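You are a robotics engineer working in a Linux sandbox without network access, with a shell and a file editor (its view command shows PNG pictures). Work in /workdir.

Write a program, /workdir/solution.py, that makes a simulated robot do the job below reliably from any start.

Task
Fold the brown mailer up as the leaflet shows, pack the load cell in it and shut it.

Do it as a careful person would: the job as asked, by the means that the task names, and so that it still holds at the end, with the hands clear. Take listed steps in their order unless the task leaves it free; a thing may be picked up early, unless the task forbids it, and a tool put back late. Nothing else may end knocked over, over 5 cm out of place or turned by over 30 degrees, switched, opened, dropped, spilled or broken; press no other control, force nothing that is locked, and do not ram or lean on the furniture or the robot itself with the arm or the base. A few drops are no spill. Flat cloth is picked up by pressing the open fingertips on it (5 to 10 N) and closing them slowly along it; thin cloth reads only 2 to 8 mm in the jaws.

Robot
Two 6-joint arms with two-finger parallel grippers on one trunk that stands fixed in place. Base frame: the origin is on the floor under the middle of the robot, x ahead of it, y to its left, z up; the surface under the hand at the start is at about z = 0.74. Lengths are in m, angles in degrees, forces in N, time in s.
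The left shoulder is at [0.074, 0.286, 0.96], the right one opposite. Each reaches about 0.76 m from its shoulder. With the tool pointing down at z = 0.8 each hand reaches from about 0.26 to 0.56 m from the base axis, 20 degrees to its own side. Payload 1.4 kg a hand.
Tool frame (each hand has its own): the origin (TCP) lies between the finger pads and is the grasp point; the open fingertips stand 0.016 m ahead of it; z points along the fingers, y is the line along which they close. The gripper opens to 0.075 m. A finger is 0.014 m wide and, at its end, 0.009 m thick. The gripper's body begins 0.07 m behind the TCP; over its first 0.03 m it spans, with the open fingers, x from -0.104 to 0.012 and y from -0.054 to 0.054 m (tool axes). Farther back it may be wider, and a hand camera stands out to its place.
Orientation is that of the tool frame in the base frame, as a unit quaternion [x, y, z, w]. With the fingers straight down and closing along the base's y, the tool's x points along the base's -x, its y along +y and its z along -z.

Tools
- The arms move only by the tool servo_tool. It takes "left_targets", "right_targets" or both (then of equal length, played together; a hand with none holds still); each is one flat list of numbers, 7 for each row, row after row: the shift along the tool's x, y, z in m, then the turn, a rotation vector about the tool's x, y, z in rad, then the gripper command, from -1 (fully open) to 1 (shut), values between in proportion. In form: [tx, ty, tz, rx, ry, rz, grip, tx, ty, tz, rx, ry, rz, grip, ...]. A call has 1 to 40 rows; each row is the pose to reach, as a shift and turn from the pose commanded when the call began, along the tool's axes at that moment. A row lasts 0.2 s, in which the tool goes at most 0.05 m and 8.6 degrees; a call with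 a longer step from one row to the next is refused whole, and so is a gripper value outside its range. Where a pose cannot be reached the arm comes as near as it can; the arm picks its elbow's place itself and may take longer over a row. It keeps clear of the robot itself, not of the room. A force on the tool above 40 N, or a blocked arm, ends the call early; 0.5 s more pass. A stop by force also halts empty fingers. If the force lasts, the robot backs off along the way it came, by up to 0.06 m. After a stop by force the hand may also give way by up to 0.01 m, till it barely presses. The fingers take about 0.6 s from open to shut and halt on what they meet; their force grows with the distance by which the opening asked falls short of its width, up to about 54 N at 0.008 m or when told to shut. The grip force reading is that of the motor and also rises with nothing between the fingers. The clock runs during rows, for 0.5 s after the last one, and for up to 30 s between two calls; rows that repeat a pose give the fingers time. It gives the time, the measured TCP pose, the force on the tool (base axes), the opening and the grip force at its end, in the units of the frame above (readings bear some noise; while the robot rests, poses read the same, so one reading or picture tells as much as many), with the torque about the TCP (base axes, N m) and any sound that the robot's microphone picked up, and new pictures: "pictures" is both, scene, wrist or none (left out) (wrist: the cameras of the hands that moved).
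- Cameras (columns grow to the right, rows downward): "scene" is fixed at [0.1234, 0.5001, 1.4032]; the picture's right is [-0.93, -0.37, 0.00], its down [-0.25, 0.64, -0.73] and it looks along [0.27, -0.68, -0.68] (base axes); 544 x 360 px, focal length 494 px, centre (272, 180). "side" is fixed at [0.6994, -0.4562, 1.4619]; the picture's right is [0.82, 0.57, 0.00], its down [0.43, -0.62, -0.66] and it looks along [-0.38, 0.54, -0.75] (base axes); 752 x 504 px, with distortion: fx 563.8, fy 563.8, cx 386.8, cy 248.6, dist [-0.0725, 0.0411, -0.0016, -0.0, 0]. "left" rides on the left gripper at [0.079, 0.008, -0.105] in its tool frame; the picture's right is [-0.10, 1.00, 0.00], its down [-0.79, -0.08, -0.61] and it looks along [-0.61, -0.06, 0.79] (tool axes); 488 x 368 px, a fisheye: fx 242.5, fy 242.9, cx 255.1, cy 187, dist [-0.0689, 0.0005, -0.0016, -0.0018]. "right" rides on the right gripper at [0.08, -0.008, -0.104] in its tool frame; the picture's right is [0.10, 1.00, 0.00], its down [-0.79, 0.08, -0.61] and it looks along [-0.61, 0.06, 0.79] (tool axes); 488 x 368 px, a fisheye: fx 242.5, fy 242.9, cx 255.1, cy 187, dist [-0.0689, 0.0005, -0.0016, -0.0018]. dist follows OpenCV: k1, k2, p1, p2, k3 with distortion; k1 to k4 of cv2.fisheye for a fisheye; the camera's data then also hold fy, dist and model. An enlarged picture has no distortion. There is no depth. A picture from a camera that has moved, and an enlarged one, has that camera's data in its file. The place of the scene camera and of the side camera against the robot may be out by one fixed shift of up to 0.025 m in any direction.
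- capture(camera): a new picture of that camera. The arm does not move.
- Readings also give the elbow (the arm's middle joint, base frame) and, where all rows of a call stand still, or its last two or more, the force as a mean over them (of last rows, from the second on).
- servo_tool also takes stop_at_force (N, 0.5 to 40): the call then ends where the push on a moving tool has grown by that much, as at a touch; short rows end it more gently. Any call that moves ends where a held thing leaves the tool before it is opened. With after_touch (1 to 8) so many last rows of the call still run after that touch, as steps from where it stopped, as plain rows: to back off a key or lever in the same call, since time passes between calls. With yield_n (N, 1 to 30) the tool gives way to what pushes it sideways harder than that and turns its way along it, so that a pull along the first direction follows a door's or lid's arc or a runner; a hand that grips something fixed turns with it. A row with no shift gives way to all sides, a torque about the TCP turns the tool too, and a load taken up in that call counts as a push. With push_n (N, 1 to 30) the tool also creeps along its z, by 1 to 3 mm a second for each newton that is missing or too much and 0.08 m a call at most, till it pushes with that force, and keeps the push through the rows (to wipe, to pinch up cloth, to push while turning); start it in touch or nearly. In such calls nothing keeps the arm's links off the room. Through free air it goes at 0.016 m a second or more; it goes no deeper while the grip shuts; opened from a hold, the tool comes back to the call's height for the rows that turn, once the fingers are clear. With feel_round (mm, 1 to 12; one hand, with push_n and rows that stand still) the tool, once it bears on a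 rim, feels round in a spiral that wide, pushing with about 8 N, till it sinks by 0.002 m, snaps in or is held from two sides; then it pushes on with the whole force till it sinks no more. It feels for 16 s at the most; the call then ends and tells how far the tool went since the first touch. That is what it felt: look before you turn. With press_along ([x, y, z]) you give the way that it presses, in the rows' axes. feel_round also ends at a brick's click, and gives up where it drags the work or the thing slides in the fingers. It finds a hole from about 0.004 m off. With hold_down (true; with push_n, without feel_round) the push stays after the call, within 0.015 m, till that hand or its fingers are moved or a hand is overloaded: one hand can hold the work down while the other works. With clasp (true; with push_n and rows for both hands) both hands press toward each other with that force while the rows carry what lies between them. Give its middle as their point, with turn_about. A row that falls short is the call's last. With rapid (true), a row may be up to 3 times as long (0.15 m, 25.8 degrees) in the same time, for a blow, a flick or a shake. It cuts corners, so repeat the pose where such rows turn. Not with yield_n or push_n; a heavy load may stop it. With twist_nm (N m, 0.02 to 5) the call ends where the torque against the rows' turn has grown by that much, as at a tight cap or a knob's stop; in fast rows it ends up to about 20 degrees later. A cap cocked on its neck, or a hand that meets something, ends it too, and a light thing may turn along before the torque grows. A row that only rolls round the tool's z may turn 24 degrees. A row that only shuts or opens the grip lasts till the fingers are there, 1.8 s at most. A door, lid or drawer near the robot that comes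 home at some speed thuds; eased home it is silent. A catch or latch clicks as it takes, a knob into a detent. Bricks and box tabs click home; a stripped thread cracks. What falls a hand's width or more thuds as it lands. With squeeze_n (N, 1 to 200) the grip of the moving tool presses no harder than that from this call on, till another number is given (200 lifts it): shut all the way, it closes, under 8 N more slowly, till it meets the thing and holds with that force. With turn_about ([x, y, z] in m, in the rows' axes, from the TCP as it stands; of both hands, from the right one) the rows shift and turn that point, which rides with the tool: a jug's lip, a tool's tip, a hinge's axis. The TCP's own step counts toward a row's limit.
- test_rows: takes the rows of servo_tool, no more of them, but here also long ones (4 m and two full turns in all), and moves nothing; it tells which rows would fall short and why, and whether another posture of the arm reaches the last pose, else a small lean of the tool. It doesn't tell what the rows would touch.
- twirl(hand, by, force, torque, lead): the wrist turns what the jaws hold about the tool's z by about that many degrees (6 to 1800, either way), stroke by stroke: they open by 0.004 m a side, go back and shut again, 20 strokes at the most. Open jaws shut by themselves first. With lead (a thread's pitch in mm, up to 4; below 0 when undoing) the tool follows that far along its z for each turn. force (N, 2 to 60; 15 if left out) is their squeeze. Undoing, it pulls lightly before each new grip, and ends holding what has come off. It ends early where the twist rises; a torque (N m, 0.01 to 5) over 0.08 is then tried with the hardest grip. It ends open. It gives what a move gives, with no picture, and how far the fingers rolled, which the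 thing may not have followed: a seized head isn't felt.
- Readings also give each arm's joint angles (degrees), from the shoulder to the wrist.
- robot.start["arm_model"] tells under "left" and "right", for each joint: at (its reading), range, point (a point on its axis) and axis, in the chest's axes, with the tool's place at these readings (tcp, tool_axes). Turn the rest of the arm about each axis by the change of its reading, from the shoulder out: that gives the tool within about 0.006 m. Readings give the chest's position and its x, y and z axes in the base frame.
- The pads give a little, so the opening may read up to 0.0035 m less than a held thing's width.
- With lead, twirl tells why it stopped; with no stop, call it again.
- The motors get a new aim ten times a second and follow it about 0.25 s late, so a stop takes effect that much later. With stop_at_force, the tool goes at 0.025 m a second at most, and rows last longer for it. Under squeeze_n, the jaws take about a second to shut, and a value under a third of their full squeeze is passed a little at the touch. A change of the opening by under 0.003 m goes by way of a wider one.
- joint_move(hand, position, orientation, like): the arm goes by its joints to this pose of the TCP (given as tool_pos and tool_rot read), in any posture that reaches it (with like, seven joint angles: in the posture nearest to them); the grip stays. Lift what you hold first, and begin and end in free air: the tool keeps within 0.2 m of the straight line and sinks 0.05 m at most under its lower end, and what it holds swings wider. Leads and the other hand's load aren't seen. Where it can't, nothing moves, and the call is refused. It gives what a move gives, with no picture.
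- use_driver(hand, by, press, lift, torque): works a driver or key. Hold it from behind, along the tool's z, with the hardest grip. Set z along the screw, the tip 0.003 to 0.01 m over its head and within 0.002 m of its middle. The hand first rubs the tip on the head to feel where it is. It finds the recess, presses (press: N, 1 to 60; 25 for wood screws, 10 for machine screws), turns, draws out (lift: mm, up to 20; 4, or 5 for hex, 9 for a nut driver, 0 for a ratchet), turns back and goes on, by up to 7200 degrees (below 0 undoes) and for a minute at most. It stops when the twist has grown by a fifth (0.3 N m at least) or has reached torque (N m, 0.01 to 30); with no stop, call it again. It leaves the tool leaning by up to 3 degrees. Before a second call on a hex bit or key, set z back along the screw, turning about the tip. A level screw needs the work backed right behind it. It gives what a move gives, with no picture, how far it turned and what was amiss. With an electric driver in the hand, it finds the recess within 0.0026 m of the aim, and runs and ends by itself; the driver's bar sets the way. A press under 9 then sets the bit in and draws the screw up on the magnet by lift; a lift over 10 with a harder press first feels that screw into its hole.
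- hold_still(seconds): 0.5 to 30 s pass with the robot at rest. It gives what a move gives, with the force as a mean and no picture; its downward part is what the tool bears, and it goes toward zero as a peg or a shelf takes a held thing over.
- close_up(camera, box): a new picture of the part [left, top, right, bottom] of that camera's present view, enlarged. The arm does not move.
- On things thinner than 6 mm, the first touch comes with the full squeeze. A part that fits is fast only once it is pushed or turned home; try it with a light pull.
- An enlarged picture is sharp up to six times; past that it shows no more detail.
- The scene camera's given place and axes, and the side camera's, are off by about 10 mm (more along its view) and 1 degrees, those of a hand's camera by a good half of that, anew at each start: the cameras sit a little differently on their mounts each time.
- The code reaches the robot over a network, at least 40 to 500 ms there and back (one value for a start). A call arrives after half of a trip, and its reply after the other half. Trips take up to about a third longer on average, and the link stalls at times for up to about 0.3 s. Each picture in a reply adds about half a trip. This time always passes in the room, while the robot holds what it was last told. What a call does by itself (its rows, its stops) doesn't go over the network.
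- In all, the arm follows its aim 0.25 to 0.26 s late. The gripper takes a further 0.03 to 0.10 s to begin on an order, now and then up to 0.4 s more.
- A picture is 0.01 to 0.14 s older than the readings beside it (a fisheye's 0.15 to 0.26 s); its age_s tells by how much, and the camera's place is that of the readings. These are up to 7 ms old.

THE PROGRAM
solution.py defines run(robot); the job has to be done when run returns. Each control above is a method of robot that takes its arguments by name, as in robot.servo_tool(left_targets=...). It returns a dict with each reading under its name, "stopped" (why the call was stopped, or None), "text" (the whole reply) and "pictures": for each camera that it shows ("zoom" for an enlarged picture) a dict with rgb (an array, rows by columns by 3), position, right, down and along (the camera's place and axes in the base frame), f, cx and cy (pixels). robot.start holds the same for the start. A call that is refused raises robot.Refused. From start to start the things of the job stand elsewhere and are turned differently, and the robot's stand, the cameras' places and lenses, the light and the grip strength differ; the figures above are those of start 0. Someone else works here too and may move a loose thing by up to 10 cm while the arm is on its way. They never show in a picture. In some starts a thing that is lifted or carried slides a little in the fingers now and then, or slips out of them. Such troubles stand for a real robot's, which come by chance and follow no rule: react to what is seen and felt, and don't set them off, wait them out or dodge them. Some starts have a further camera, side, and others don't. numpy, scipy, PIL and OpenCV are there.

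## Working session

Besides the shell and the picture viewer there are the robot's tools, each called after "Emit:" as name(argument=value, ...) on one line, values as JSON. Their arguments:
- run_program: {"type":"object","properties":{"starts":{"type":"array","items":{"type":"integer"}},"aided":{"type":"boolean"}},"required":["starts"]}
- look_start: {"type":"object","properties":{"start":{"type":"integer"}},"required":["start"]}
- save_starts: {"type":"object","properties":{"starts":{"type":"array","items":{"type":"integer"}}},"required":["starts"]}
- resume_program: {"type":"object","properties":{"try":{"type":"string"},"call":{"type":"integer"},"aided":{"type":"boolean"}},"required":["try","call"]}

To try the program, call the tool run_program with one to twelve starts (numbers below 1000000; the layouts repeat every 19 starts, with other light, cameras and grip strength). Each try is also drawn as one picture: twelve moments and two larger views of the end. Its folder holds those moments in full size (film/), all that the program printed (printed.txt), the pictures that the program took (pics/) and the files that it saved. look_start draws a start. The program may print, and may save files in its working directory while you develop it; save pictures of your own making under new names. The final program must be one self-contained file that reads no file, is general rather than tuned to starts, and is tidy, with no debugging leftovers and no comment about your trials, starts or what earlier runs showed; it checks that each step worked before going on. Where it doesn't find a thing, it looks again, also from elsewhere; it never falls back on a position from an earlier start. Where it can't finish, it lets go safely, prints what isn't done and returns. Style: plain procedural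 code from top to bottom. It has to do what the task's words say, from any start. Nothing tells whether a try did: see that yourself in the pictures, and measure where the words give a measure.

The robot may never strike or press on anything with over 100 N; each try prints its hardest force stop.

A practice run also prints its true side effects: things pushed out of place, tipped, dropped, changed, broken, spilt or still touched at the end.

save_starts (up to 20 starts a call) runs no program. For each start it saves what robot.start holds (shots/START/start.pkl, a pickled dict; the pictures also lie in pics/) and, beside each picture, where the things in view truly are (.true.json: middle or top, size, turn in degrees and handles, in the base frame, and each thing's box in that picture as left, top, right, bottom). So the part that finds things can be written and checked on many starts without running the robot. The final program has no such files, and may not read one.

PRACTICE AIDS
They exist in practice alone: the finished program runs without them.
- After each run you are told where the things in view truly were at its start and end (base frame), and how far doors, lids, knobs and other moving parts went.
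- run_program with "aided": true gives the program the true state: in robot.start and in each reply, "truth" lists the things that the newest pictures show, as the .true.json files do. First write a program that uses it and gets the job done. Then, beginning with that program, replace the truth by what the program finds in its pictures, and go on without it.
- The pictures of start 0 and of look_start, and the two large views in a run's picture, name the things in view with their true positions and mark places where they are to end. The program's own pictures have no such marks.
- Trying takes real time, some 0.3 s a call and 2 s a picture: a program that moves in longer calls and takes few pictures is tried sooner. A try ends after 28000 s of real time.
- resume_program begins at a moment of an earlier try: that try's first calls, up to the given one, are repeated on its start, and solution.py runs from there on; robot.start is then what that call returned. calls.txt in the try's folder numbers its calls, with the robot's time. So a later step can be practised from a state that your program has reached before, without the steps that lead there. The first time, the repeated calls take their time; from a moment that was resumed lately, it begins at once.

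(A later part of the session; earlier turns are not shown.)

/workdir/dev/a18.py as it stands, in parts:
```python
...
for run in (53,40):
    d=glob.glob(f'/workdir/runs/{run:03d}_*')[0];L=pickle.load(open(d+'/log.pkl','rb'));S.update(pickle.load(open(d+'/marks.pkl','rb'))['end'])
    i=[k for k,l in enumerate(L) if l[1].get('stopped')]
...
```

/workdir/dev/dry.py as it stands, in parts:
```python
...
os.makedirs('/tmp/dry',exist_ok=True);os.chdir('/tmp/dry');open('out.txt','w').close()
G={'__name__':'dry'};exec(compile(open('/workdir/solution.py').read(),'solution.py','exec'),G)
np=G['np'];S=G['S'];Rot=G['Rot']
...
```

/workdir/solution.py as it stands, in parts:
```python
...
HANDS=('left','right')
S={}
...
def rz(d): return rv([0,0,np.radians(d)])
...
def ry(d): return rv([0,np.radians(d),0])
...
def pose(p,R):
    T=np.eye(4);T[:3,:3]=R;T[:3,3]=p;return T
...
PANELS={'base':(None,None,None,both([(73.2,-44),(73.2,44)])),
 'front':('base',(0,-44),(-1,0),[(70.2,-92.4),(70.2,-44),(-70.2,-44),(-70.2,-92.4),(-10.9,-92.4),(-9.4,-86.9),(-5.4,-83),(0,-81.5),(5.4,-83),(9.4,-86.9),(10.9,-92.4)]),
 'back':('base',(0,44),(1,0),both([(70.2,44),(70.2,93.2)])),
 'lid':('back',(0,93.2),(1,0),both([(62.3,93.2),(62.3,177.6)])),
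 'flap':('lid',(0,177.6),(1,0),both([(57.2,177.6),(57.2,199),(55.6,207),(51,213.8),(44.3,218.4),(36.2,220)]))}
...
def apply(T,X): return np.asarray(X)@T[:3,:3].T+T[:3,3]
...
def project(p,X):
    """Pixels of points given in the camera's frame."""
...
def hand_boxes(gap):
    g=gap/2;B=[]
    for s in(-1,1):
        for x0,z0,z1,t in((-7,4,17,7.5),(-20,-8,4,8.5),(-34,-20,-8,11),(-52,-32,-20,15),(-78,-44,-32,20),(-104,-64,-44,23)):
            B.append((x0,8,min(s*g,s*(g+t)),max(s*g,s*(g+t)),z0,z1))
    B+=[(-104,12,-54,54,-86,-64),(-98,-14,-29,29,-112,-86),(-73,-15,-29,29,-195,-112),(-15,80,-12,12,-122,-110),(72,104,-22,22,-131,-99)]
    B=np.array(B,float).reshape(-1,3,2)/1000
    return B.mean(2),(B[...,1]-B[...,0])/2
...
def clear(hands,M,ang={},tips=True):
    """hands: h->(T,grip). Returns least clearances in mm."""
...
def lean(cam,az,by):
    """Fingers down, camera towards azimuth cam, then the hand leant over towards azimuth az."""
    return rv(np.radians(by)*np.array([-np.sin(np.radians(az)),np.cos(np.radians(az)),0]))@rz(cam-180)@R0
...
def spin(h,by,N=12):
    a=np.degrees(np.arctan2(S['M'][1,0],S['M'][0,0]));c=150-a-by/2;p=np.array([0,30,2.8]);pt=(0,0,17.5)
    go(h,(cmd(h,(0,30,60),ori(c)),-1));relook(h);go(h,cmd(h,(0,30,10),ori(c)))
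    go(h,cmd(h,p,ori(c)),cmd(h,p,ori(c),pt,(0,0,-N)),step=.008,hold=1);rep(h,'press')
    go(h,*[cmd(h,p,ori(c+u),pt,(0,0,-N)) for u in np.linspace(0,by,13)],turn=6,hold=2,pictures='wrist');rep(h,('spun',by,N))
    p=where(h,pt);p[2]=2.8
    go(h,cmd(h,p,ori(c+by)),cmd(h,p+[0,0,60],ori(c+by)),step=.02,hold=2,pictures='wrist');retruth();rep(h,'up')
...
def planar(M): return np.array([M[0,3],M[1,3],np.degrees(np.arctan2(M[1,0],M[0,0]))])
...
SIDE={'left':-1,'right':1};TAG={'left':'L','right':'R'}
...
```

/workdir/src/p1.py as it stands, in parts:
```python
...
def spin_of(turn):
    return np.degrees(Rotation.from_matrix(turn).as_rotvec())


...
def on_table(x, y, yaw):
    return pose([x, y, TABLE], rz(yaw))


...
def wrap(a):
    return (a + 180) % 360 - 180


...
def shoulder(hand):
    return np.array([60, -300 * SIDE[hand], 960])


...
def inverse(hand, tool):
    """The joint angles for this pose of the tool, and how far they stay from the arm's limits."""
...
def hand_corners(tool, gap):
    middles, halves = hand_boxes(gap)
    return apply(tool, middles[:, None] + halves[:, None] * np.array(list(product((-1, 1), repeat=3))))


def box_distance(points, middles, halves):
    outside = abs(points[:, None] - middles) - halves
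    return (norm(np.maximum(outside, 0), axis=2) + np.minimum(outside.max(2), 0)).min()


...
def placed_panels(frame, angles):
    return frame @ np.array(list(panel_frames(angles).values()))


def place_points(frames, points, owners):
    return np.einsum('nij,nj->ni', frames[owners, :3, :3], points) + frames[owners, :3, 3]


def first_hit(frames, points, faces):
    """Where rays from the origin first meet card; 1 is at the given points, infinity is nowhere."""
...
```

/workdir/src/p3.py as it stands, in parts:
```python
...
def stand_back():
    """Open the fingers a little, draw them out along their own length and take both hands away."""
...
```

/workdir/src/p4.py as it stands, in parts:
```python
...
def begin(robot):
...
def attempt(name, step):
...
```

```bash
cd /workdir; wc -l src/p*.py; cat > src/harness.py <<'E'


# ================================================================ development harness
import pickle, base64, copy, traceback, time, os
np.set_printoptions(suppress=True, linewidth=200, precision=1)
STATE = None
UNTIL = None
TXT = open('out.txt', 'a')
LOG, MARKS, LOOKS, TRUTH, N = [], {}, [], {}, [-1]
def say(*a): print(*a, file=TXT, flush=True)
def print_(*a): say('>>', N[0], *a)
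def tang():
    out = {}
    for n, t in TRUTH.items():
        if 'now' in t and n.startswith('brown'):
            w = n.split()[2:]; s = {'left': 'L', 'right': 'R'}.get(w[0], ''); k = ' '.join(w[1:] if s else w)
            out[{'front wall': 'front', 'back wall': 'back', 'lid': 'lid', 'tuck flap': 'flap', 'outer wall': 'outer', 'wall top': 'top', 'inner wall': 'inner', 'front ear': 'frontear', 'back ear': 'backear', 'lid wing': 'wing'}[k] + s] = t['now']
    return out
def tpose():
    t = TRUTH.get('brown mailer')
    return None if t is None else np.array([t['centre'][0] * 1000, t['centre'][1] * 1000, t['yaw']])
def small(r):
    r = {k: v for k, v in r.items() if k not in ('arm_model', 'text')}
    r['pictures'] = {c: {**p, 'rgb': cv2.imencode('.png', p['rgb'])[1].tobytes()} for c, p in (r.get('pictures') or {}).items()}
    return r
def state(): return copy.deepcopy({k: (v if k != 'reply' else {a: b for a, b in v.items() if a not in ('pictures', 'arm_model')}) for k, v in S.items() if k != 'robot'})
class Spy:
    def __init__(s, robot): s.r = robot; s.Refused = robot.Refused; s.start = robot.start
    def __getattr__(s, name):
        def call(**k):
            stack = [f.name for f in traceback.extract_stack()[:-1] if f.name not in ('play', 'move', 'run', 'attempt', 'travel', 'move_both', '<module>', '<lambda>', 'look_', 'wrapped') and f.filename == __file__ ][-3:]
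            try: r = getattr(s.r, name)(**k)
            except s.Refused as e: say('   refused', name, stack, e); raise
            N[0] += 1
            for t in r.get('truth') or []: TRUTH[t['name']] = t
            LOG.append((N[0], stack, small(r), dict(S['aim'])))
            for a, b in r.items():
                if not a.startswith(('left_', 'right_', 'chest', 'text', 'clock', 'truth', 'pictures', 'stopped in', 'stops so')) and b and 'joints allow' not in a or 'leant' in a:
                    say('  !', N[0], stack[-1:], a[:60], str(b)[:110])
            return r
        return call
def draw(view, rgb, frame, angles):
    im = (255 * (rgb[..., ::-1] / 255.) ** .75).astype(np.uint8).copy()
    F = placed_panels(inv(camera_pose(view)) @ frame, angles); P = place_points(F, FINE_RIM[0], FINE_RIM[2])
    for u in project(view['lens'], P[first_hit(F, P, [0]) > .97]) * 16: cv2.circle(im, tuple(np.int32(u).tolist()), 10, (0, 0, 255), -1, cv2.LINE_AA, 4)
    return im
_look, _fine, _cell, _cal = look, fine_fit, look_for_cell, solve_calibration
SHARE = []
def fine_fit(*a, **k):
    out = _fine(*a, **k); SHARE.append(out[2]); return out
def look(hand, slack=10):
    before = state(); SHARE.clear(); n0 = N[0]
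    try: view = _look(hand, slack)
    finally: LOOKS.append((n0 + 1, hand, slack, before, copy.deepcopy(TRUTH)))
    T, t = tang(), tpose(); A = S['angles']
    d = '' if t is None else planar(S['mailer']) - t
    if t is not None: d[2] = wrap(d[2])
    names = [n for n in A if n in before['unsure'] or abs(A[n] - T.get(n, A[n])) > 8 or n in ('front', 'back') and A[n]]
    say(f'  {N[0]} look {hand[0]}', np.round(planar(S['mailer'])).astype(int), d, ' '.join(f"{n}={A[n]:.0f}/{T.get(n, -99):.0f}" for n in names), 'q', *['%.2f' % s for s in SHARE])
    cv2.imwrite(f'look{N[0]:03d}.jpg', draw(view, S['reply']['pictures'][hand]['rgb'], S['mailer'], A))
    return view
def look_for_cell(*a, **k):
    _cell(*a, **k); t = TRUTH.get('load cell')
    say(f'  {N[0]} cell', S['cell'], '' if t is None else S['cell'] - np.array(t['centre'][:2]) * 1000)
def solve_calibration(s):
    out = _cal(s); say('  cal', len(s), 'worst %.1f' % out[3], *out[1].values(), 'q', min(SHARE)); return out
def run(robot):
    global print
    print = print_
    os.makedirs('.', exist_ok=True)
    spy = Spy(robot); first = 0
    if STATE:
        st, N[0], first, T = pickle.loads(base64.b64decode(STATE)); S.update(st); S['robot'] = spy; TRUTH.update(T)
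    else:
        for t in robot.start.get('truth') or []: TRUTH[t['name']] = t
        begin(spy); LOG.append((-1, [], small(robot.start), dict(S['aim']))); N[0] = 0
    try:
        for index, (name, step) in list(enumerate(STEPS))[first:]:
            MARKS[index] = (state(), N[0], index, copy.deepcopy(TRUTH))
            if index == UNTIL: break
            say('==', index, name, 'call', N[0], 't', S['reply']['clock'], {k: int(v) for k, v in S['area'].items()} if index == 2 else '')
            if not attempt(name, step): say('FAILED', index); break
        else: stand_back(); say('DONE t', S['reply']['clock'])
    except Exception:
        say('CRASH', '\n'.join(l for l in traceback.format_exc().split('\n')[-7:]))
    finally:
        pickle.dump(LOG, open('log.pkl', 'wb')); pickle.dump(MARKS, open('marks.pkl', 'wb')); pickle.dump(LOOKS, open('looks.pkl', 'wb'))
E
cat > mk.py <<'E'
# mk.py [clean] [until=N] [from=RUN:STEP] [extra=file]
import sys,pickle,base64,glob
s=''.join(open(f'/workdir/src/p{i}.py').read() for i in (1,2,3,4));a=dict((x.split('=')+[1])[:2] for x in sys.argv[1:])
if 'clean' not in a:
    s+=open('/workdir/src/harness.py').read()
    if 'until' in a: s=s.replace('UNTIL = None','UNTIL = '+a['until'])
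    if 'from' in a:
        r,k=a['from'].split(':');d=glob.glob(f'/workdir/runs/{int(r):03d}_*')[0];m=pickle.load(open(d+'/marks.pkl','rb'))[int(k)]
        s=s.replace('STATE = None','STATE = %r'%base64.b64encode(pickle.dumps(m)).decode());print('resume',d.split('/')[-1],'call',m[1])
    if 'extra' in a: s+=open(a['extra']).read()
compile(s,'solution.py','exec');open('/workdir/solution.py','w').write(s)
E
cat > dev/dry2.py <<'E'
import sys,time,traceback
for f in 'p1 p2 p3 p4'.split(): exec(compile(open(f'/workdir/src/{f}.py').read(),f,'exec'))
np.set_printoptions(suppress=True,linewidth=200,precision=0)
L={0:(294,-34,-102,368,-214,0,0),1:(427,62,29,379,-207,100,50),2:(384,-75,-61,345,-251,50,0),3:(433,135,-142,408,-113,50,100),4:(444,128,168,586,2,100,100),5:(508,215,-124,585,-58,150,200),6:(283,232,-118,393,-57,0,150),7:(331,88,-96,330,-127,0,150),8:(351,118,-61,596,8,100,100),9:(247,26,-53,415,-170,0,0),10:(400,43,-73,547,-141,50,100),11:(316,95,161,406,-132,0,50),12:(390,60,-1,379,-176,100,50),13:(402,144,158,577,-107,100,150),14:(245,207,-67,437,-1,0,200),15:(331,99,-65,564,11,50,150),16:(356,103,-56,463,-94,50,100),17:(491,187,132,590,-86,100,200),18:(419,126,-120,665,-32,150,150)}
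def arm_balls(h,T):
    q=inverse(h,T)[0];R=rz(SIDE[h]*q[0]);p=shoulder(h)+R@[20,0,0];P=[]
    for a,link in zip(q[1:4],LINKS): R=R@ry(a);p=p+R@link;P.append(p)
    return np.array([*np.linspace(P[0],P[1],7),P[2]+R@[-65,0,0],P[2]+R@[-50,0,-45]])
def dense(T,gap):
    c=hand_corners(T,gap);return ((c[:,:,None]+c[:,None])/2)[:,np.triu_indices(8)[0],np.triu_indices(8)[1]].reshape(-1,3)
class Fake:
    class Refused(Exception): pass
    def __init__(s,lay):
        s.T={h:pose([280,-SIDE[h]*200,970],lean(180,0,0)) for h in HANDS};s.g={h:75 for h in HANDS};s.lay=lay;s.worst={};s.n=0;s.rows=0
    def r(s):
        r={'stopped':None,'clock':0,'pictures':{h:None for h in HANDS}}
        for h in HANDS:
            r[h+'_tool_pos']=s.T[h][:3,3]/1000;r[h+'_tool_rot']=Rotation.from_matrix(s.T[h][:3,:3]).as_quat();r[h+'_opening']=s.g[h]/1000
            if s.g[h]<.1:
                st=s.stack();r[h+'_opening']=(52 if 'carry_cell' in st else 9 if 'tuck_side' in st else 5 if 'fold_wing' in st else 2)/1000
        return r
    def stack(s): return [f.name for f in traceback.extract_stack() if f.filename in('p3','p4') and f.name not in('play','move','move_both','attempt','<lambda>')]
    def rec(s,n,v,h):
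        if v<s.worst.get(n,(1e9,))[0]: s.worst[n]=(v,h[0]+':'+'/'.join(s.stack()[-3:]))
    def servo_tool(s,**k):
        rows={h:np.reshape(k[h+'_targets'],(-1,7)) for h in HANDS if h+'_targets' in k};A=dict(s.T);dx,dy=s.lay[5:];s.n+=1
        for i in range(len(list(rows.values())[0])):
            s.rows+=1
            for h,R in rows.items():
                T=A[h]@pose(R[i,:3]*1000,spin(np.degrees(R[i,3:6])));D=inv(s.T[h])@T
                assert norm(D[:3,3])<49.9 and norm(spin_of(D[:3,:3]))<8.55,(D,s.stack())
                same=np.allclose(T,s.T[h]);s.T[h]=T;s.g[h]=37.5*(1-R[i,6])
                if same: continue
                P=dense(T,s.g[h]);B=arm_balls(h,T);o=OTHER[h];OB=arm_balls(o,s.T[o])
                s.rec('reach',inverse(h,T)[1],h)
                s.rec('deck',min(box_distance(P,*DECK),box_distance(B,*DECK)-42),h)
                neck=np.array([[385+dx,-477+dy,822],[415+dx,-337+dy,748]]),np.array([[30,30,83],[24,24,8]])
                s.rec('neck',min(box_distance(P,*neck),box_distance(B,*neck)-42),h)
                s.rec('leaflet',(620+dx+.3*(P[:,2]-740)-P[:,0]).min(),h)
                s.rec('hands',min(box_distance(apply(inv(s.T[o]),P),*hand_boxes(s.g[o])),box_distance(apply(inv(T),dense(s.T[o],s.g[o])),*hand_boxes(s.g[h])),box_distance(apply(inv(s.T[o]),B),*hand_boxes(75))-42,box_distance(apply(inv(T),OB),*hand_boxes(75))-42,norm(B[:,None]-OB,axis=2).min()-84),h)
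                st=s.stack()
                if 'carry_cell' not in st and 'cell' in S: s.rec('cell',box_distance(P,np.array([[*S['cell'],758]]),np.array([[26,26,18]])) if 'shut_lid' not in st and 'square_front' not in st else 99,h)
                if st[-1]=='travel' and S['mailer'] is not None:
                    C=place_points(placed_panels(S['mailer'],S['angles']),COARSE_RIM[0],COARSE_RIM[2]);s.rec('card',box_distance(apply(inv(T),C),*hand_boxes(s.g[h])),h)
        return s.r()
    def hold_still(s,**k): return s.r()
    def joint_move(s,hand,position,orientation): s.T[hand]=pose(np.array(position)*1000,Rotation.from_quat(orientation).as_matrix());return s.r()
make_view=lambda h,p:{'hand':h}
def rough_fit(v,f,a,*_):
    a=dict(a)
    if 30<a['front']<40: a['front']=36
    return f,a
fine_fit=lambda v,f,a,*_,**k:(f,a,1)
find_disc=lambda *a:(S['cell'],1)
find_blank=lambda v:(S['mailer'],1)
camera_pose=lambda v:np.eye(4)
solve_calibration=lambda s:(S['mailer'],S['offsets'],S['mounts'],0)
find_work_area=lambda v:S['area']
NOTES=[]
def spy(name,f):
    g=globals()[name]
    def w(*a,**k):
        out=g(*a,**k);NOTES.append(f(a,out));return out
    globals()[name]=w
spy('slide_within_reach',lambda a,o:'slide');spy('wedge_edge',lambda a,o:f'wedge{a[0][0]}');spy('lever_wall',lambda a,o:'lev');spy('carry_cell',lambda a,o:'cell')
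spy('grip_wall',lambda a,o:f'grip{a[0][0]}{a[1][2]}/{a[2]:.0f}' if abs(a[1][2])!=48 else '')
def dry(i,lay):
    R=Fake(lay);x,y,yaw,cx,cy,dx,dy=lay;S.clear();NOTES.clear();t0=time.time()
    S.update(robot=R,reply=R.r(),mailer=on_table(x,y,yaw),angles=dict.fromkeys(PANELS,0),unsure={},holds={},aim=dict(R.T),gap=dict(R.g),offsets={h:np.zeros(6) for h in HANDS},cell=np.array([cx,cy]),area=dict(near=160+dx,far=620+dx,left=222+dy,tape=-250+dy))
    S['mounts']={h:pose([79,0,-105]) for h in HANDS}
    for name,step in STEPS:
        try: step()
        except Trouble as e: NOTES.append(f'\n   FAIL {name}: {e} '+'/'.join(f'{f.name}:{f.lineno}' for f in traceback.extract_tb(e.__traceback__)[1:]));break
    print(i,planar(S['mailer']),R.n,'calls',R.rows,'rows','%.0fs'%(time.time()-t0),*[n for n in NOTES if n])
    print('    ',*[f'{n}={v:.0f}({w})' for n,(v,w) in R.worst.items() if v<(2 if n=='reach' else 12)],flush=True)
if __name__=='__main__':
    for i in [int(a) for a in sys.argv[1:]] or L: dry(i,L[i])
E
python3 dev/dry2.py 10 0
```

```text
  273 src/p1.py
  252 src/p2.py
  388 src/p3.py
  802 src/p4.py
 1715 totalTraceback (most recent call last):
  File "/workdir/dev/dry2.py", line 77, in <module>
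    for i in [int(a) for a in sys.argv[1:]] or L: dry(i,L[i])
                                                  ~~~^^^^^^^^
  File "/workdir/dev/dry2.py", line 72, in dry
    try: step()
         ~~~~^^
  File "p4", line 185, in raise_front_wall
  File "/workdir/dev/dry2.py", line 63, in w
    out=g(*a,**k);NOTES.append(f(a,out));return out
  File "p4", line 104, in slide_within_reach
  File "p4", line 104, in <genexpr>
  File "p4", line 103, in <genexpr>
  File "p4", line 17, in kept_clear
    for h in HANDS:
numpy._core._exceptions._UFuncOutputCastingError: Cannot cast ufunc 'add' output from dtype('float64') to dtype('int64') with casting rule 'same_kind'
```

```bash
cd /workdir; ls; ls src dev; wc -l src/*.py mk.py harness.py 2>/dev/null; cat src/p1.py
```

```text
b.sh
dev
last.sh
mk.py
pics
runs
sheet.py
shots
solution.py
src
start0
tools_rect.py
dev:
a1.py
a10.py
a11.py
a12.py
a13.py
a14.py
a15.py
a16.py
a17.py
a18.py
a2.py
a3.py
a4.py
a5.py
a6.py
a7.py
a8.py
a9.py
base.py
cal.py
cal10.pkl
dry.py
dry2.py
e1.py
e10.py
e11.py
e12.py
e13.py
e14.py
e15.py
e16.py
e17.py
e18.py
e19.py
e2.py
e20.py
e3.py
e4.py
e5.py
e6.py
e7.py
e8.py
e9.py
errs.py
fit.py
geo.py
key.py
kin.py
kin0.py
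lib.py
mk.py
mov.py
over.py
s1.py
s2.py
s3.py
s4.py
s5.py
s6.py
s7.py
t1.py
tr.py
vis.py

src:
harness.py
p1.py
p2.py
p3.py
p4.py
   87 src/harness.py
  273 src/p1.py
  252 src/p2.py
  388 src/p3.py
  802 src/p4.py
   11 mk.py
 1813 total
"""Fold a flat mailer (FEFCO 0427) as its leaflet shows, pack the load cell in it and shut it.

Lengths are in mm, angles in degrees, forces in N. The mailer's own frame lies under the middle of its
base, with x to its right, y towards the lid and z up. The hand cameras find the mailer and the angles of
its creases by fitting a model of it to their pictures; the same fit checks each fold.
"""
from itertools import product

import cv2
import numpy as np
from numpy.linalg import inv, norm
from scipy.optimize import least_squares
from scipy.spatial.transform import Rotation

HANDS = ('left', 'right')
OTHER = {'left': 'right', 'right': 'left'}
SIDE = {'left': -1, 'right': 1}     # the side of the mailer that a hand works on
TAG = {'left': 'L', 'right': 'R'}
TABLE = 740
CARD = 2.8
CELL_RADIUS, CELL_HEIGHT = 26, 36

S = {}                              # all that the program knows of the robot and the room


class Trouble(Exception):
    """A step did not go as meant."""


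# ---------------------------------------------------------------- geometry

def cos(a):
    return np.cos(np.radians(a))


def sin(a):
    return np.sin(np.radians(a))


def rx(a):
    c, s = cos(a), sin(a)
    return np.array([[1, 0, 0], [0, c, -s], [0, s, c]])


def ry(a):
    c, s = cos(a), sin(a)
    return np.array([[c, 0, s], [0, 1, 0], [-s, 0, c]])


def rz(a):
    c, s = cos(a), sin(a)
    return np.array([[c, -s, 0], [s, c, 0], [0, 0, 1]])


def spin(vector):
    return cv2.Rodrigues(np.radians(np.array(vector, float)))[0]


def spin_of(turn):
    return np.degrees(Rotation.from_matrix(turn).as_rotvec())


def pose(place, turn=np.eye(3)):
    matrix = np.eye(4)
    matrix[:3, :3], matrix[:3, 3] = turn, place
    return matrix


def twist(v):
    return pose(v[:3], spin(v[3:6]))


def apply(matrix, points):
    return np.asarray(points) @ matrix[:3, :3].T + matrix[:3, 3]


def on_table(x, y, yaw):
    return pose([x, y, TABLE], rz(yaw))


def azimuth(v):
    return np.degrees(np.arctan2(v[1], v[0]))


def planar(frame):
    return np.array([frame[0, 3], frame[1, 3], azimuth(frame[:3, 0])])


def wrap(a):
    return (a + 180) % 360 - 180


def unit(v):
    return v / (norm(v, axis=-1, keepdims=True) + 1e-9)


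# ---------------------------------------------------------------- the arms

LIMITS = np.array([[-148, 173], [-88, 118], [2, 175], [-88, 88], [2, 178], [-118, 118]], float)
STIFFNESS = np.array([80, 80, 80, 10, 10, 10]) * 1000.0     # N mm a radian
LINKS = np.array([[0, 0, 264], [-60, 0, 245], [0, 0, 74]])
WRIST_TO_TOOL = np.array([44.1, 0, 166.3])


def shoulder(hand):
    return np.array([60, -300 * SIDE[hand], 960])


def forward(hand, q):
    """The tool's pose at these joint angles."""
    s = SIDE[hand]
    turn = rz(s * q[0])
    place = shoulder(hand) + turn @ [20, 0, 0]
    for angle, link in zip(q[1:4], LINKS):
        turn = turn @ ry(angle)
        place = place + turn @ link
    turn = turn @ rx(s * (q[4] - 90)) @ rz(s * q[5])
    return pose(place + turn @ WRIST_TO_TOOL, turn)


def inverse(hand, tool):
    """The joint angles for this pose of the tool, and how far they stay from the arm's limits."""
    s = SIDE[hand]
    wrist = tool[:3, 3] - tool[:3, :3] @ WRIST_TO_TOOL - shoulder(hand)
    heading = azimuth(wrist)
    turn = rz(-heading) @ tool[:3, :3]
    pitch = azimuth([turn[2, 2], turn[0, 2]]) % 360
    roll = -np.degrees(np.arcsin(np.clip(turn[1, 2], -1, 1)))
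    rest = rx(-roll) @ ry(-pitch) @ turn
    out = np.hypot(*wrist[:2]) - 20 - LINKS[2, 2] * sin(pitch)
    up = wrist[2] - LINKS[2, 2] * cos(pitch)
    upper, fore = norm(LINKS[:2], axis=1)
    stretch = (out ** 2 + up ** 2 - upper ** 2 - fore ** 2) / (2 * upper * fore)
    bend = np.degrees(np.arccos(np.clip(stretch, -1, 1)))
    lift = azimuth([up, out]) - azimuth([upper + fore * cos(bend), fore * sin(bend)])
    elbow = bend + azimuth([LINKS[1, 2], -LINKS[1, 0]])
    q = np.array([s * heading, lift, elbow, pitch - lift - elbow, 90 + s * roll, s * azimuth(rest[:, 0])])
    return q, min((q - LIMITS[:, 0]).min(), (LIMITS[:, 1] - q).min(), (0.985 - stretch) * 200)


def jacobian(hand, q, point):
    here = apply(forward(hand, q), point)
    moved = [apply(forward(hand, q + 0.01 * step), point) for step in np.eye(6)]
    return (np.array(moved) - here).T / np.radians(0.01)


def hand_boxes(gap):
    """The hand as boxes in the tool's frame (middles and half sizes): fingers, body, wrist and camera."""
    slices = ((-7, 4, 17, 7.5), (-20, -8, 4, 8.5), (-34, -20, -8, 11), (-52, -32, -20, 15),
              (-78, -44, -32, 20), (-104, -64, -44, 23))
    boxes = [(x, 8, *sorted([s * gap / 2, s * (gap / 2 + thick)]), z0, z1)
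             for x, z0, z1, thick in slices for s in (-1, 1)]
    boxes += [(-104, 12, -54, 54, -86, -64), (-98, -14, -29, 29, -112, -86), (-73, -15, -29, 29, -240, -112),
              (-15, 80, -12, 12, -122, -110), (72, 104, -22, 22, -131, -99)]
    boxes = np.reshape(boxes, (-1, 3, 2))
    return boxes.mean(2), np.ptp(boxes, axis=2) / 2


def hand_corners(tool, gap):
    middles, halves = hand_boxes(gap)
    return apply(tool, middles[:, None] + halves[:, None] * np.array(list(product((-1, 1), repeat=3))))


def box_distance(points, middles, halves):
    outside = abs(points[:, None] - middles) - halves
    return (norm(np.maximum(outside, 0), axis=2) + np.minimum(outside.max(2), 0)).min()


def reading(hand):
    reply = S['reply']
    return pose(np.array(reply[hand + '_tool_pos']) * 1000,
                Rotation.from_quat(reply[hand + '_tool_rot']).as_matrix())


def tool_pose(hand):
    """Where the tool truly is: its reading, corrected by the calibrated joint offsets."""
    return forward(hand, inverse(hand, reading(hand))[0] + S['offsets'][hand])


def opening(hand):
    return S['reply'][hand + '_opening'] * 1000


# ---------------------------------------------------------------- the mailer

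def mirror(outline):
    return [(-x, y) for x, y in outline[::-1]]


def lay_out_panels():
    """Each panel of the flat blank: its parent, a point and the axis of its crease, and its outline."""
    middle = {
        'base': (None, 0, 1, [(73.2, -44), (73.2, 44)]),
        'front': ('base', -44, -1, [(0.1, -81.5), (5.4, -83), (9.4, -86.9), (10.9, -92.4), (70.2, -92.4),
                                    (70.2, -44)]),
        'back': ('base', 44, 1, [(70.2, 44), (70.2, 93.2)]),
        'lid': ('back', 93.2, 1, [(62.3, 93.2), (62.3, 177.6)]),
        'flap': ('lid', 177.6, 1, [(57.2, 177.6), (57.2, 199), (55.6, 207), (51, 213.8), (44.3, 218.4),
                                   (36.2, 220)])}
    paired = {
        'outer': ('base', 73.2, [(73.2, -44), (79, -45.4), (122.3, -45.4), (122.3, 45.4), (79, 45.4),
                                 (73.2, 44)]),
        'top': ('outer', 122.3, [(122.3, -41.2), (129.2, -41.2), (129.2, 41.2), (122.3, 41.2)]),
        'inner': ('top', 129.2, [(129.2, -41.2), (175.7, -38.4), (175.7, -10), (178.7, -8), (178.7, 8),
                                 (175.7, 10), (175.7, 38.4), (129.2, 41.2)]),
        'frontear': ('front', 70.2, [(70.2, -90.2), (84.5, -89.5), (109.6, -75), (109.6, -50.5), (106, -47),
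                                     (70.2, -47)]),
        'backear': ('back', 70.2, [(70.2, 47), (106, 47), (109.6, 50.5), (109.6, 75.5), (84.5, 90),
                                   (70.2, 90.8)]),
        'wing': ('lid', 62.3, [(62.3, 95.8), (69, 97), (76, 101), (83, 107), (89.5, 113.5), (96, 122),
                               (101.8, 131.5), (101.8, 157), (62.3, 170.5)])}
    panels = {name: (parent, np.array([0, y, 0]), np.array([way, 0, 0]), np.array(half + mirror(half)))
              for name, (parent, y, way, half) in middle.items()}
    for (name, (parent, x, outline)), hand in product(paired.items(), HANDS):
        s, tag = SIDE[hand], TAG[hand]
        panels[name + tag] = (parent if parent in middle else parent + tag, np.array([s * x, 0, 0]),
                              np.array([0, -s, 0]), np.array(outline if s > 0 else mirror(outline)))
    return panels


def rim_points(spacing):
    """Points all along the panels' outlines: place, the step along the outline there, and the panel."""
    places, steps, owners = [], [], []
    for index, (_, _, _, outline) in enumerate(PANELS.values()):
        outline = np.c_[outline, np.zeros(len(outline))]
        for a, b in zip(outline, np.roll(outline, -1, 0)):
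            count = max(1, int(norm(b - a) / spacing))
            places += [a + (b - a) * (i + 0.5) / count for i in range(count)]
            steps += [(b - a) / count] * count
            owners += [index] * count
    return np.array(places), np.array(steps), np.array(owners)


PANELS = lay_out_panels()
FINE_RIM, COARSE_RIM = rim_points(4), rim_points(10)
STENCIL_ORIGIN = np.array([200, 150])
STENCILS = np.array([cv2.fillPoly(np.zeros((800, 800), np.uint8),
                                  [np.int32((outline + STENCIL_ORIGIN) * 16)], 1, shift=3)
                     for _, _, _, outline in PANELS.values()])


def panel_frames(angles):
    """For each panel, the pose that takes it from the flat blank to its place at these crease angles."""
    frames = {'base': pose([0, 0, CARD / 2])}
    for name, (parent, point, axis, _) in PANELS.items():
        if parent:
            turn = spin(axis * angles.get(name, 0))
            frames[name] = frames[parent] @ pose(point - turn @ point, turn)
    return frames


def placed_panels(frame, angles):
    return frame @ np.array(list(panel_frames(angles).values()))


def place_points(frames, points, owners):
    return np.einsum('nij,nj->ni', frames[owners, :3, :3], points) + frames[owners, :3, 3]


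def first_hit(frames, points, faces):
    """Where rays from the origin first meet card; 1 is at the given points, infinity is nowhere."""
    back = inv(frames)
    eye, rays = back[:, :3, 3], points @ back[:, :3, :3].transpose(0, 2, 1)
    nearest = np.full(len(points), np.inf)
    for face in faces:
        along = (face - eye[:, 2:]) / np.where(abs(rays[..., 2]) < 1e-6, 1e-6, rays[..., 2])
        spot = np.clip((eye[:, None, :2] + along[..., None] * rays[..., :2] + STENCIL_ORIGIN) * 2 + 0.5, 0, 799)
        column, row = spot.astype(int).transpose(2, 0, 1)
        met = (STENCILS[np.arange(len(frames))[:, None], row, column] > 0) & (along > 0)
        nearest = np.minimum(nearest, np.where(met, along, np.inf).min(0))
    return nearest
```

```bash
cd /workdir; cat src/p2.py
```

```text
# ---------------------------------------------------------------- pictures

MAT_HUE = np.array([-0.17, 0, -0.13])       # log of the mat's colour over its green, after white balance
GRID_STEP = 4
GRID = np.mgrid[100:900:GRID_STEP, -500:600:GRID_STEP].transpose(1, 2, 0).astype(float)


def stated_camera(picture):
    left, _, right = np.linalg.svd(np.stack([picture['right'], picture['down'], picture['along']], 1))
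    return pose(np.array(picture['position']) * 1000, left @ right)


def project(lens, points):
    """The fisheye's pixels for points given in its own frame."""
    off = np.hypot(points[..., 0], points[..., 1]) + 1e-9
    angle = np.minimum(np.arctan2(off, points[..., 2]), 1.4)
    scale = angle * np.polyval([*lens['dist'][::-1], 1], angle ** 2) / off
    return points[..., :2] * scale[..., None] * [lens['f'], lens['fy']] + [lens['cx'] - 0.5, lens['cy'] - 0.5]


def sample(image, pixels):
    flat = pixels.reshape(-1, pixels.shape[-2], 2).astype(np.float32)
    return cv2.remap(image, flat[..., 0], flat[..., 1], cv2.INTER_LINEAR).reshape(
        *pixels.shape[:-1], *image.shape[2:])


def white_balance(picture):
    """Gains that give the mat, the greenest large thing in view, its standard hue."""
    pixels = cv2.GaussianBlur(picture['rgb'].astype(np.float32), (0, 0), 2).reshape(-1, 3)
    pixels = pixels[pixels[:, 1] > 0.6 * np.percentile(pixels[:, 1], 75)]
    hue = np.log((pixels + 1) / (pixels[:, 1:2] + 1))
    mat = hue[:, 0] < np.percentile(hue[:, 0], 12)
    for _ in range(3):
        mat = norm(hue - np.median(hue[mat], 0), axis=1) < 0.07
    return np.exp(MAT_HUE - np.median(hue[mat], 0)).astype(np.float32)


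def hidden_by_hands(hand, picture):
    """The pixels of this hand's picture that its own fingers and the other hand cover."""
    camera = inv(tool_pose(hand) @ S['mounts'][hand])
    mask = np.zeros(picture['rgb'].shape[:2], np.uint8)
    for owner, count in ((hand, 13), (OTHER[hand], None)):
        for corners in apply(camera, hand_corners(tool_pose(owner), opening(owner)))[:count]:
            if corners[:, 2].min() > 5:
                points = (corners[:, None] + corners).reshape(-1, 3)
                cv2.fillConvexPoly(mask, cv2.convexHull(np.int32(project(picture, points))), 1)
    return mask > 0


def make_view(hand, picture):
    """A picture with its camera's pose and with maps of what its pixels show."""
    rgb = cv2.GaussianBlur(picture['rgb'] * S['gains'][hand], (0, 0), 0.7)
    red, green, blue = cv2.GaussianBlur(rgb, (0, 0), 0.8).transpose(2, 0, 1) + 2
    u, w = np.log(red / green), np.log(blue / green)
    mat = (u < -0.07) & (w > -0.4) & (w < 0.05) & (green > 35)
    level = np.median(green[mat]) if mat.sum() > 2000 else 120
    card = (u - 0.35 * w > 0.17) & (u < 0.42) & (w > -0.65) & (green > 0.25 * level)
    dark = (green < 0.5 * level) & ~card & (u > -0.13) | (green < 0.25 * level)
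    dark |= hidden_by_hands(hand, picture) & ~card & (u > -0.13)
    mat &= ~dark
    shade = np.log(cv2.GaussianBlur(rgb.mean(2), (0, 0), 1.2) + 5)
    evidence = np.select([card, mat, dark], [1, -1, 0], -0.5).astype(np.float32)
    return {
        'hand': hand, 'joints': inverse(hand, reading(hand))[0], 'grey': rgb.mean(2),
        'lens': {name: picture[name] for name in ('f', 'fy', 'cx', 'cy', 'dist')},
        'card': np.float32(card), 'mat': np.float32(mat), 'open': np.float32(~dark),
        'tape': np.float32((w < -0.55) & (u > -0.1) & (u < 0.3) & (green > 0.7 * level)),
        'metal': np.float32((abs(u - 0.02) < 0.09) & (w > -0.14) & (green > 0.7 * level)),
        'backdrop': rgb[..., 1] - 0.82 * rgb[..., 0], 'level': level,
        'evidence': evidence, 'small': cv2.resize(evidence, None, fx=0.5, fy=0.5, interpolation=cv2.INTER_AREA),
        'slope': np.dstack(np.gradient(shade)[::-1]).astype(np.float32)}


def camera_pose(view):
    hand = view['hand']
    return forward(hand, view['joints'] + S['offsets'][hand]) @ S['mounts'][hand]


def from_above(views, layer, height=0, grid=GRID):
    """A layer of these views, as a map on a level plane; and how many of the views see each place."""
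    points = np.dstack([grid, np.full(grid.shape[:2], TABLE + height)])
    total, seen = np.zeros((2, *grid.shape[:2]), np.float32)
    for view in views:
        pixels = project(view['lens'], apply(inv(camera_pose(view)), points))
        total += sample(view[layer] * view['open'], pixels)
        seen += sample(view['open'], pixels)
    return total / np.maximum(seen, 1), seen


def find_blank(views):
    """The rough pose of the flat blank, wherever it lies, and the share of it that shows as card."""
    evidence, _ = from_above(views, 'evidence')
    outlines = [outline for _, _, _, outline in PANELS.values()]
    best = (-np.inf, None)
    for yaw in range(0, 360, 6):
        shape = np.zeros((121, 121), np.float32)
        for outline in outlines:
            corners = (outline @ rz(yaw)[:2, :2].T)[:, ::-1] / GRID_STEP + 60
            cv2.fillPoly(shape, [np.int32(corners * 8)], 1, shift=3)
        fringe = cv2.dilate(shape, np.ones((7, 7))) - shape
        score = cv2.filter2D(evidence, -1, (shape - 0.3 * fringe) / shape.sum(), borderType=cv2.BORDER_CONSTANT)
        spot = np.unravel_index(score.argmax(), score.shape)
        if score[spot] > best[0]:
            best = (score[spot], on_table(*GRID[spot], yaw))
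    return best[1], best[0]


def find_work_area(views):
    """The bounds of the free mat: near and left edges, the leaflet's foot, and the tape on the right."""
    mat, _ = from_above(views, 'mat')
    tape, _ = from_above(views, 'tape')
    xs, ys = GRID[:, 0, 0], GRID[0, :, 1]
    beside_mat = cv2.blur(mat, (13, 1)) > 0.4
    stripe = cv2.blur((tape * beside_mat).sum(0, keepdims=True), (5, 1))[0]
    if stripe.max() < 6:
        return None
    tape_y = ys[stripe.argmax()]
    free = (mat > 0.5) & (ys > tape_y)
    free = cv2.morphologyEx(np.uint8(free), cv2.MORPH_OPEN, np.ones((3, 3))) > 0
    columns, rows = free[:, free.sum(0) > 10].T, free[free.sum(1) > 10]
    return {'tape': tape_y,
            'near': np.percentile([xs[column][0] for column in columns], 25),
            'far': np.percentile([xs[column][-1] for column in columns], 65),
            'left': np.percentile([ys[row][-1] for row in rows], 75)}


def find_disc(views, grid, height):
    """The place on the grid that looks most like the cell's bright round top, and how much it does."""
    step = grid[1, 0, 0] - grid[0, 0, 0]
    metal, _ = from_above(views, 'metal', height, grid)
    half = int(40 / step)
    radius = np.hypot(*np.mgrid[-half:half + 1, -half:half + 1]) * step
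    disc, ring = radius < CELL_RADIUS, (radius >= CELL_RADIUS) & (radius < 38)
    kernel = np.float32(disc / disc.sum() - ring / ring.sum())
    score = cv2.filter2D(metal, -1, kernel, borderType=cv2.BORDER_REPLICATE)
    spot = np.unravel_index(score.argmax(), score.shape)
    return grid[spot], score[spot]


# ---------------------------------------------------------------- fitting the model to a picture

def overlap(view, frames):
    """How much card, less how much mat, the picture shows within the model's silhouette."""
    places, _, owners = COARSE_RIM
    pixels = project(view['lens'], place_points(frames, places, owners))
    shape = np.zeros(view['small'].shape, np.uint8)
    for outline in np.split(np.int32(pixels * 4), np.flatnonzero(np.diff(owners)) + 1):
        cv2.fillPoly(shape, [outline], 1, shift=3)
    return 4 * float((view['small'] * shape).sum())


def edge_support(view, frames):
    """The length of the model's visible edges that the picture bears out, less the rest."""
    places, steps, owners = COARSE_RIM
    points = place_points(frames, places, owners)
    visible = first_hit(frames, points, [0]) > 1 - 4 / norm(points, axis=1)
    pixels = project(view['lens'], points)
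    along = project(view['lens'], place_points(frames, places + steps, owners)) - pixels
    across = unit(along[:, ::-1] * [1, -1])
    beside = pixels[:, None] + np.array([-1.5, 0, 1.5])[:, None] * across[:, None]
    contrast = abs((sample(view['slope'], beside) * across[:, None]).sum(2)).max(1)
    weight = visible * sample(view['open'], beside).min(1) * norm(along, axis=1)
    return float(weight @ (np.minimum(contrast / 0.04, 1) - 0.4))


def rough_fit(view, frame, angles, spreads, slack):
    """Search over the mailer's place on the table, and over the angles named in spreads."""
    camera, names = inv(camera_pose(view)), list(spreads)
    start = np.r_[planar(frame), [angles.get(name, 0) for name in names]]
    spread = np.r_[slack, slack, slack / 3, list(spreads.values())]

    def score(v, edges):
        frames = placed_panels(camera @ on_table(*v[:3]), {**angles, **dict(zip(names, v[3:]))})
        total = overlap(view, frames) - 40 * (((v - start) / spread) ** 2).sum()
        return total + 6 * edge_support(view, frames) if edges else total

    def best_of(v, changes, edges):
        return max((v + change for change in changes), key=lambda trial: score(trial, edges))

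    axes = np.eye(len(start))
    shifts = product(*[np.linspace(-1, 1, 7) * 2.5 * slack] * 2, np.linspace(-1, 1, 5) * 0.7 * slack)
    v = best_of(start, [np.array(shift) @ axes[:3] for shift in shifts], False)
    for step, edges in ((10, False), (5, False), (2.5, False), (2, True), (1, True)):
        for _ in range(2):
            for axis in axes[:3] * [[1], [1], [0.5]]:
                v = best_of(v, np.outer([0, -step, step], axis), edges)
        for i in range(3, len(v)):
            trials = start[i] - v[i] + np.arange(-2.5 * spread[i], 2.5 * spread[i] + 1, 5)
            nearby = np.array([0, -2, -1, 1, 2]) * step
            v = best_of(v, np.outer(np.r_[nearby, trials] if step in (10, 2) else nearby, axes[i]), edges)
    return on_table(*v[:3]), {**angles, **dict(zip(names, v[3:]))}


def silhouette(view, frames):
    """The rim points that stand against the backdrop, with their panels, pixels and outward normals."""
    places, steps, owners = FINE_RIM
    turns = frames[owners, :3, :3]
    points, along = place_points(frames, places, owners), np.einsum('nij,nj->ni', turns, unit(steps))
    outward = unit(np.cross(along, points))
    outward *= np.sign((outward * np.cross(along, turns[:, :, 2])).sum(1, keepdims=True))
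    places = places + np.outer(np.sign((outward * turns[:, :, 2]).sum(1)), [0, 0, CARD / 2])
    points = place_points(frames, places, owners)
    free = np.all([np.isinf(first_hit(frames, points + outward * d, [-CARD / 2, CARD / 2])) for d in (2, 5)], 0)
    pixels = project(view['lens'], points)
    normals = unit((project(view['lens'], points + along) - pixels)[:, ::-1] * [1, -1])
    normals *= np.sign((normals * (project(view['lens'], points + outward) - pixels)).sum(1, keepdims=True))
    free &= sample(view['open'], pixels[:, None] + np.array([[-4], [4]]) * normals[:, None]).min(1) > 0.9
    return places[free], owners[free], pixels[free], normals[free]


def find_edges(view, pixels, normals, reach):
    """How far along each normal the card ends in the picture, and whether it is found to."""
    steps = np.arange(-reach - 3, reach + 3.1, 0.5)
    line = pixels[:, None] + steps[:, None] * normals[:, None]
    backdrop, evidence = sample(view['backdrop'], line), sample(view['evidence'], line)
    rise, steps = backdrop[:, 8:-4] - backdrop[:, 4:-8], steps[6:-6]
    fits = (evidence[:, :-12] > 0.3) & (evidence[:, 12:] < -0.3)
    score = np.where(fits, rise, 0) * np.exp(-0.5 * (steps / reach) ** 2)
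    i, j = np.arange(len(pixels)), np.clip(score.argmax(1), 1, len(steps) - 2)
    a, b, c = rise[i, j - 1], rise[i, j], rise[i, j + 1]
    offsets = steps[j] + 0.25 * np.clip((c - a) / np.maximum(2 * b - a - c, 1e-6), -2, 2)
    return offsets, score[i, j] > 0.025 * view['level']


def fine_fit(view, frame, angles, names, level=True):
    """Pull the model's silhouette onto the card's edges; also gives the share of it that agrees."""
    camera = inv(camera_pose(view))
    spread = np.r_[[10, 10, 0.3, 0.1, 0.1, 3] if level else [20, 20, 20, 8, 8, 8], [1.5] * len(names)]

    def model(v):
        return frame @ twist(v), {**angles, **{name: angles[name] + d for name, d in zip(names, v[6:])}}

    def panels(v):
        there, bent = model(v)
        return placed_panels(camera @ there, bent)

    v = np.zeros(len(spread))
    for reach in (8, 5, 3, 3) if level else (20, 14, 9, 6, 4, 3, 3):
        places, owners, pixels, normals = silhouette(view, panels(v))
        if len(places) < 40:
            return frame, angles, 0
        offsets, found = find_edges(view, pixels, normals, reach)
        moved = [project(view['lens'], place_points(panels(v + d), places, owners)) for d in np.eye(len(v)) / 100]
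        slopes = ((np.array(moved) - pixels) * normals).sum(2).T * 100
        change = np.zeros(len(v))
        for _ in range(5):
            weighted = slopes.T * found / (1 + ((offsets - slopes @ change) / (0.2 * reach)) ** 2)
            change = np.linalg.solve(weighted @ slopes + np.diag(spread ** -2), weighted @ offsets - v / spread ** 2)
        v = v + change
    return *model(v), np.mean(found & (abs(offsets - slopes @ change) < 1.5))
```

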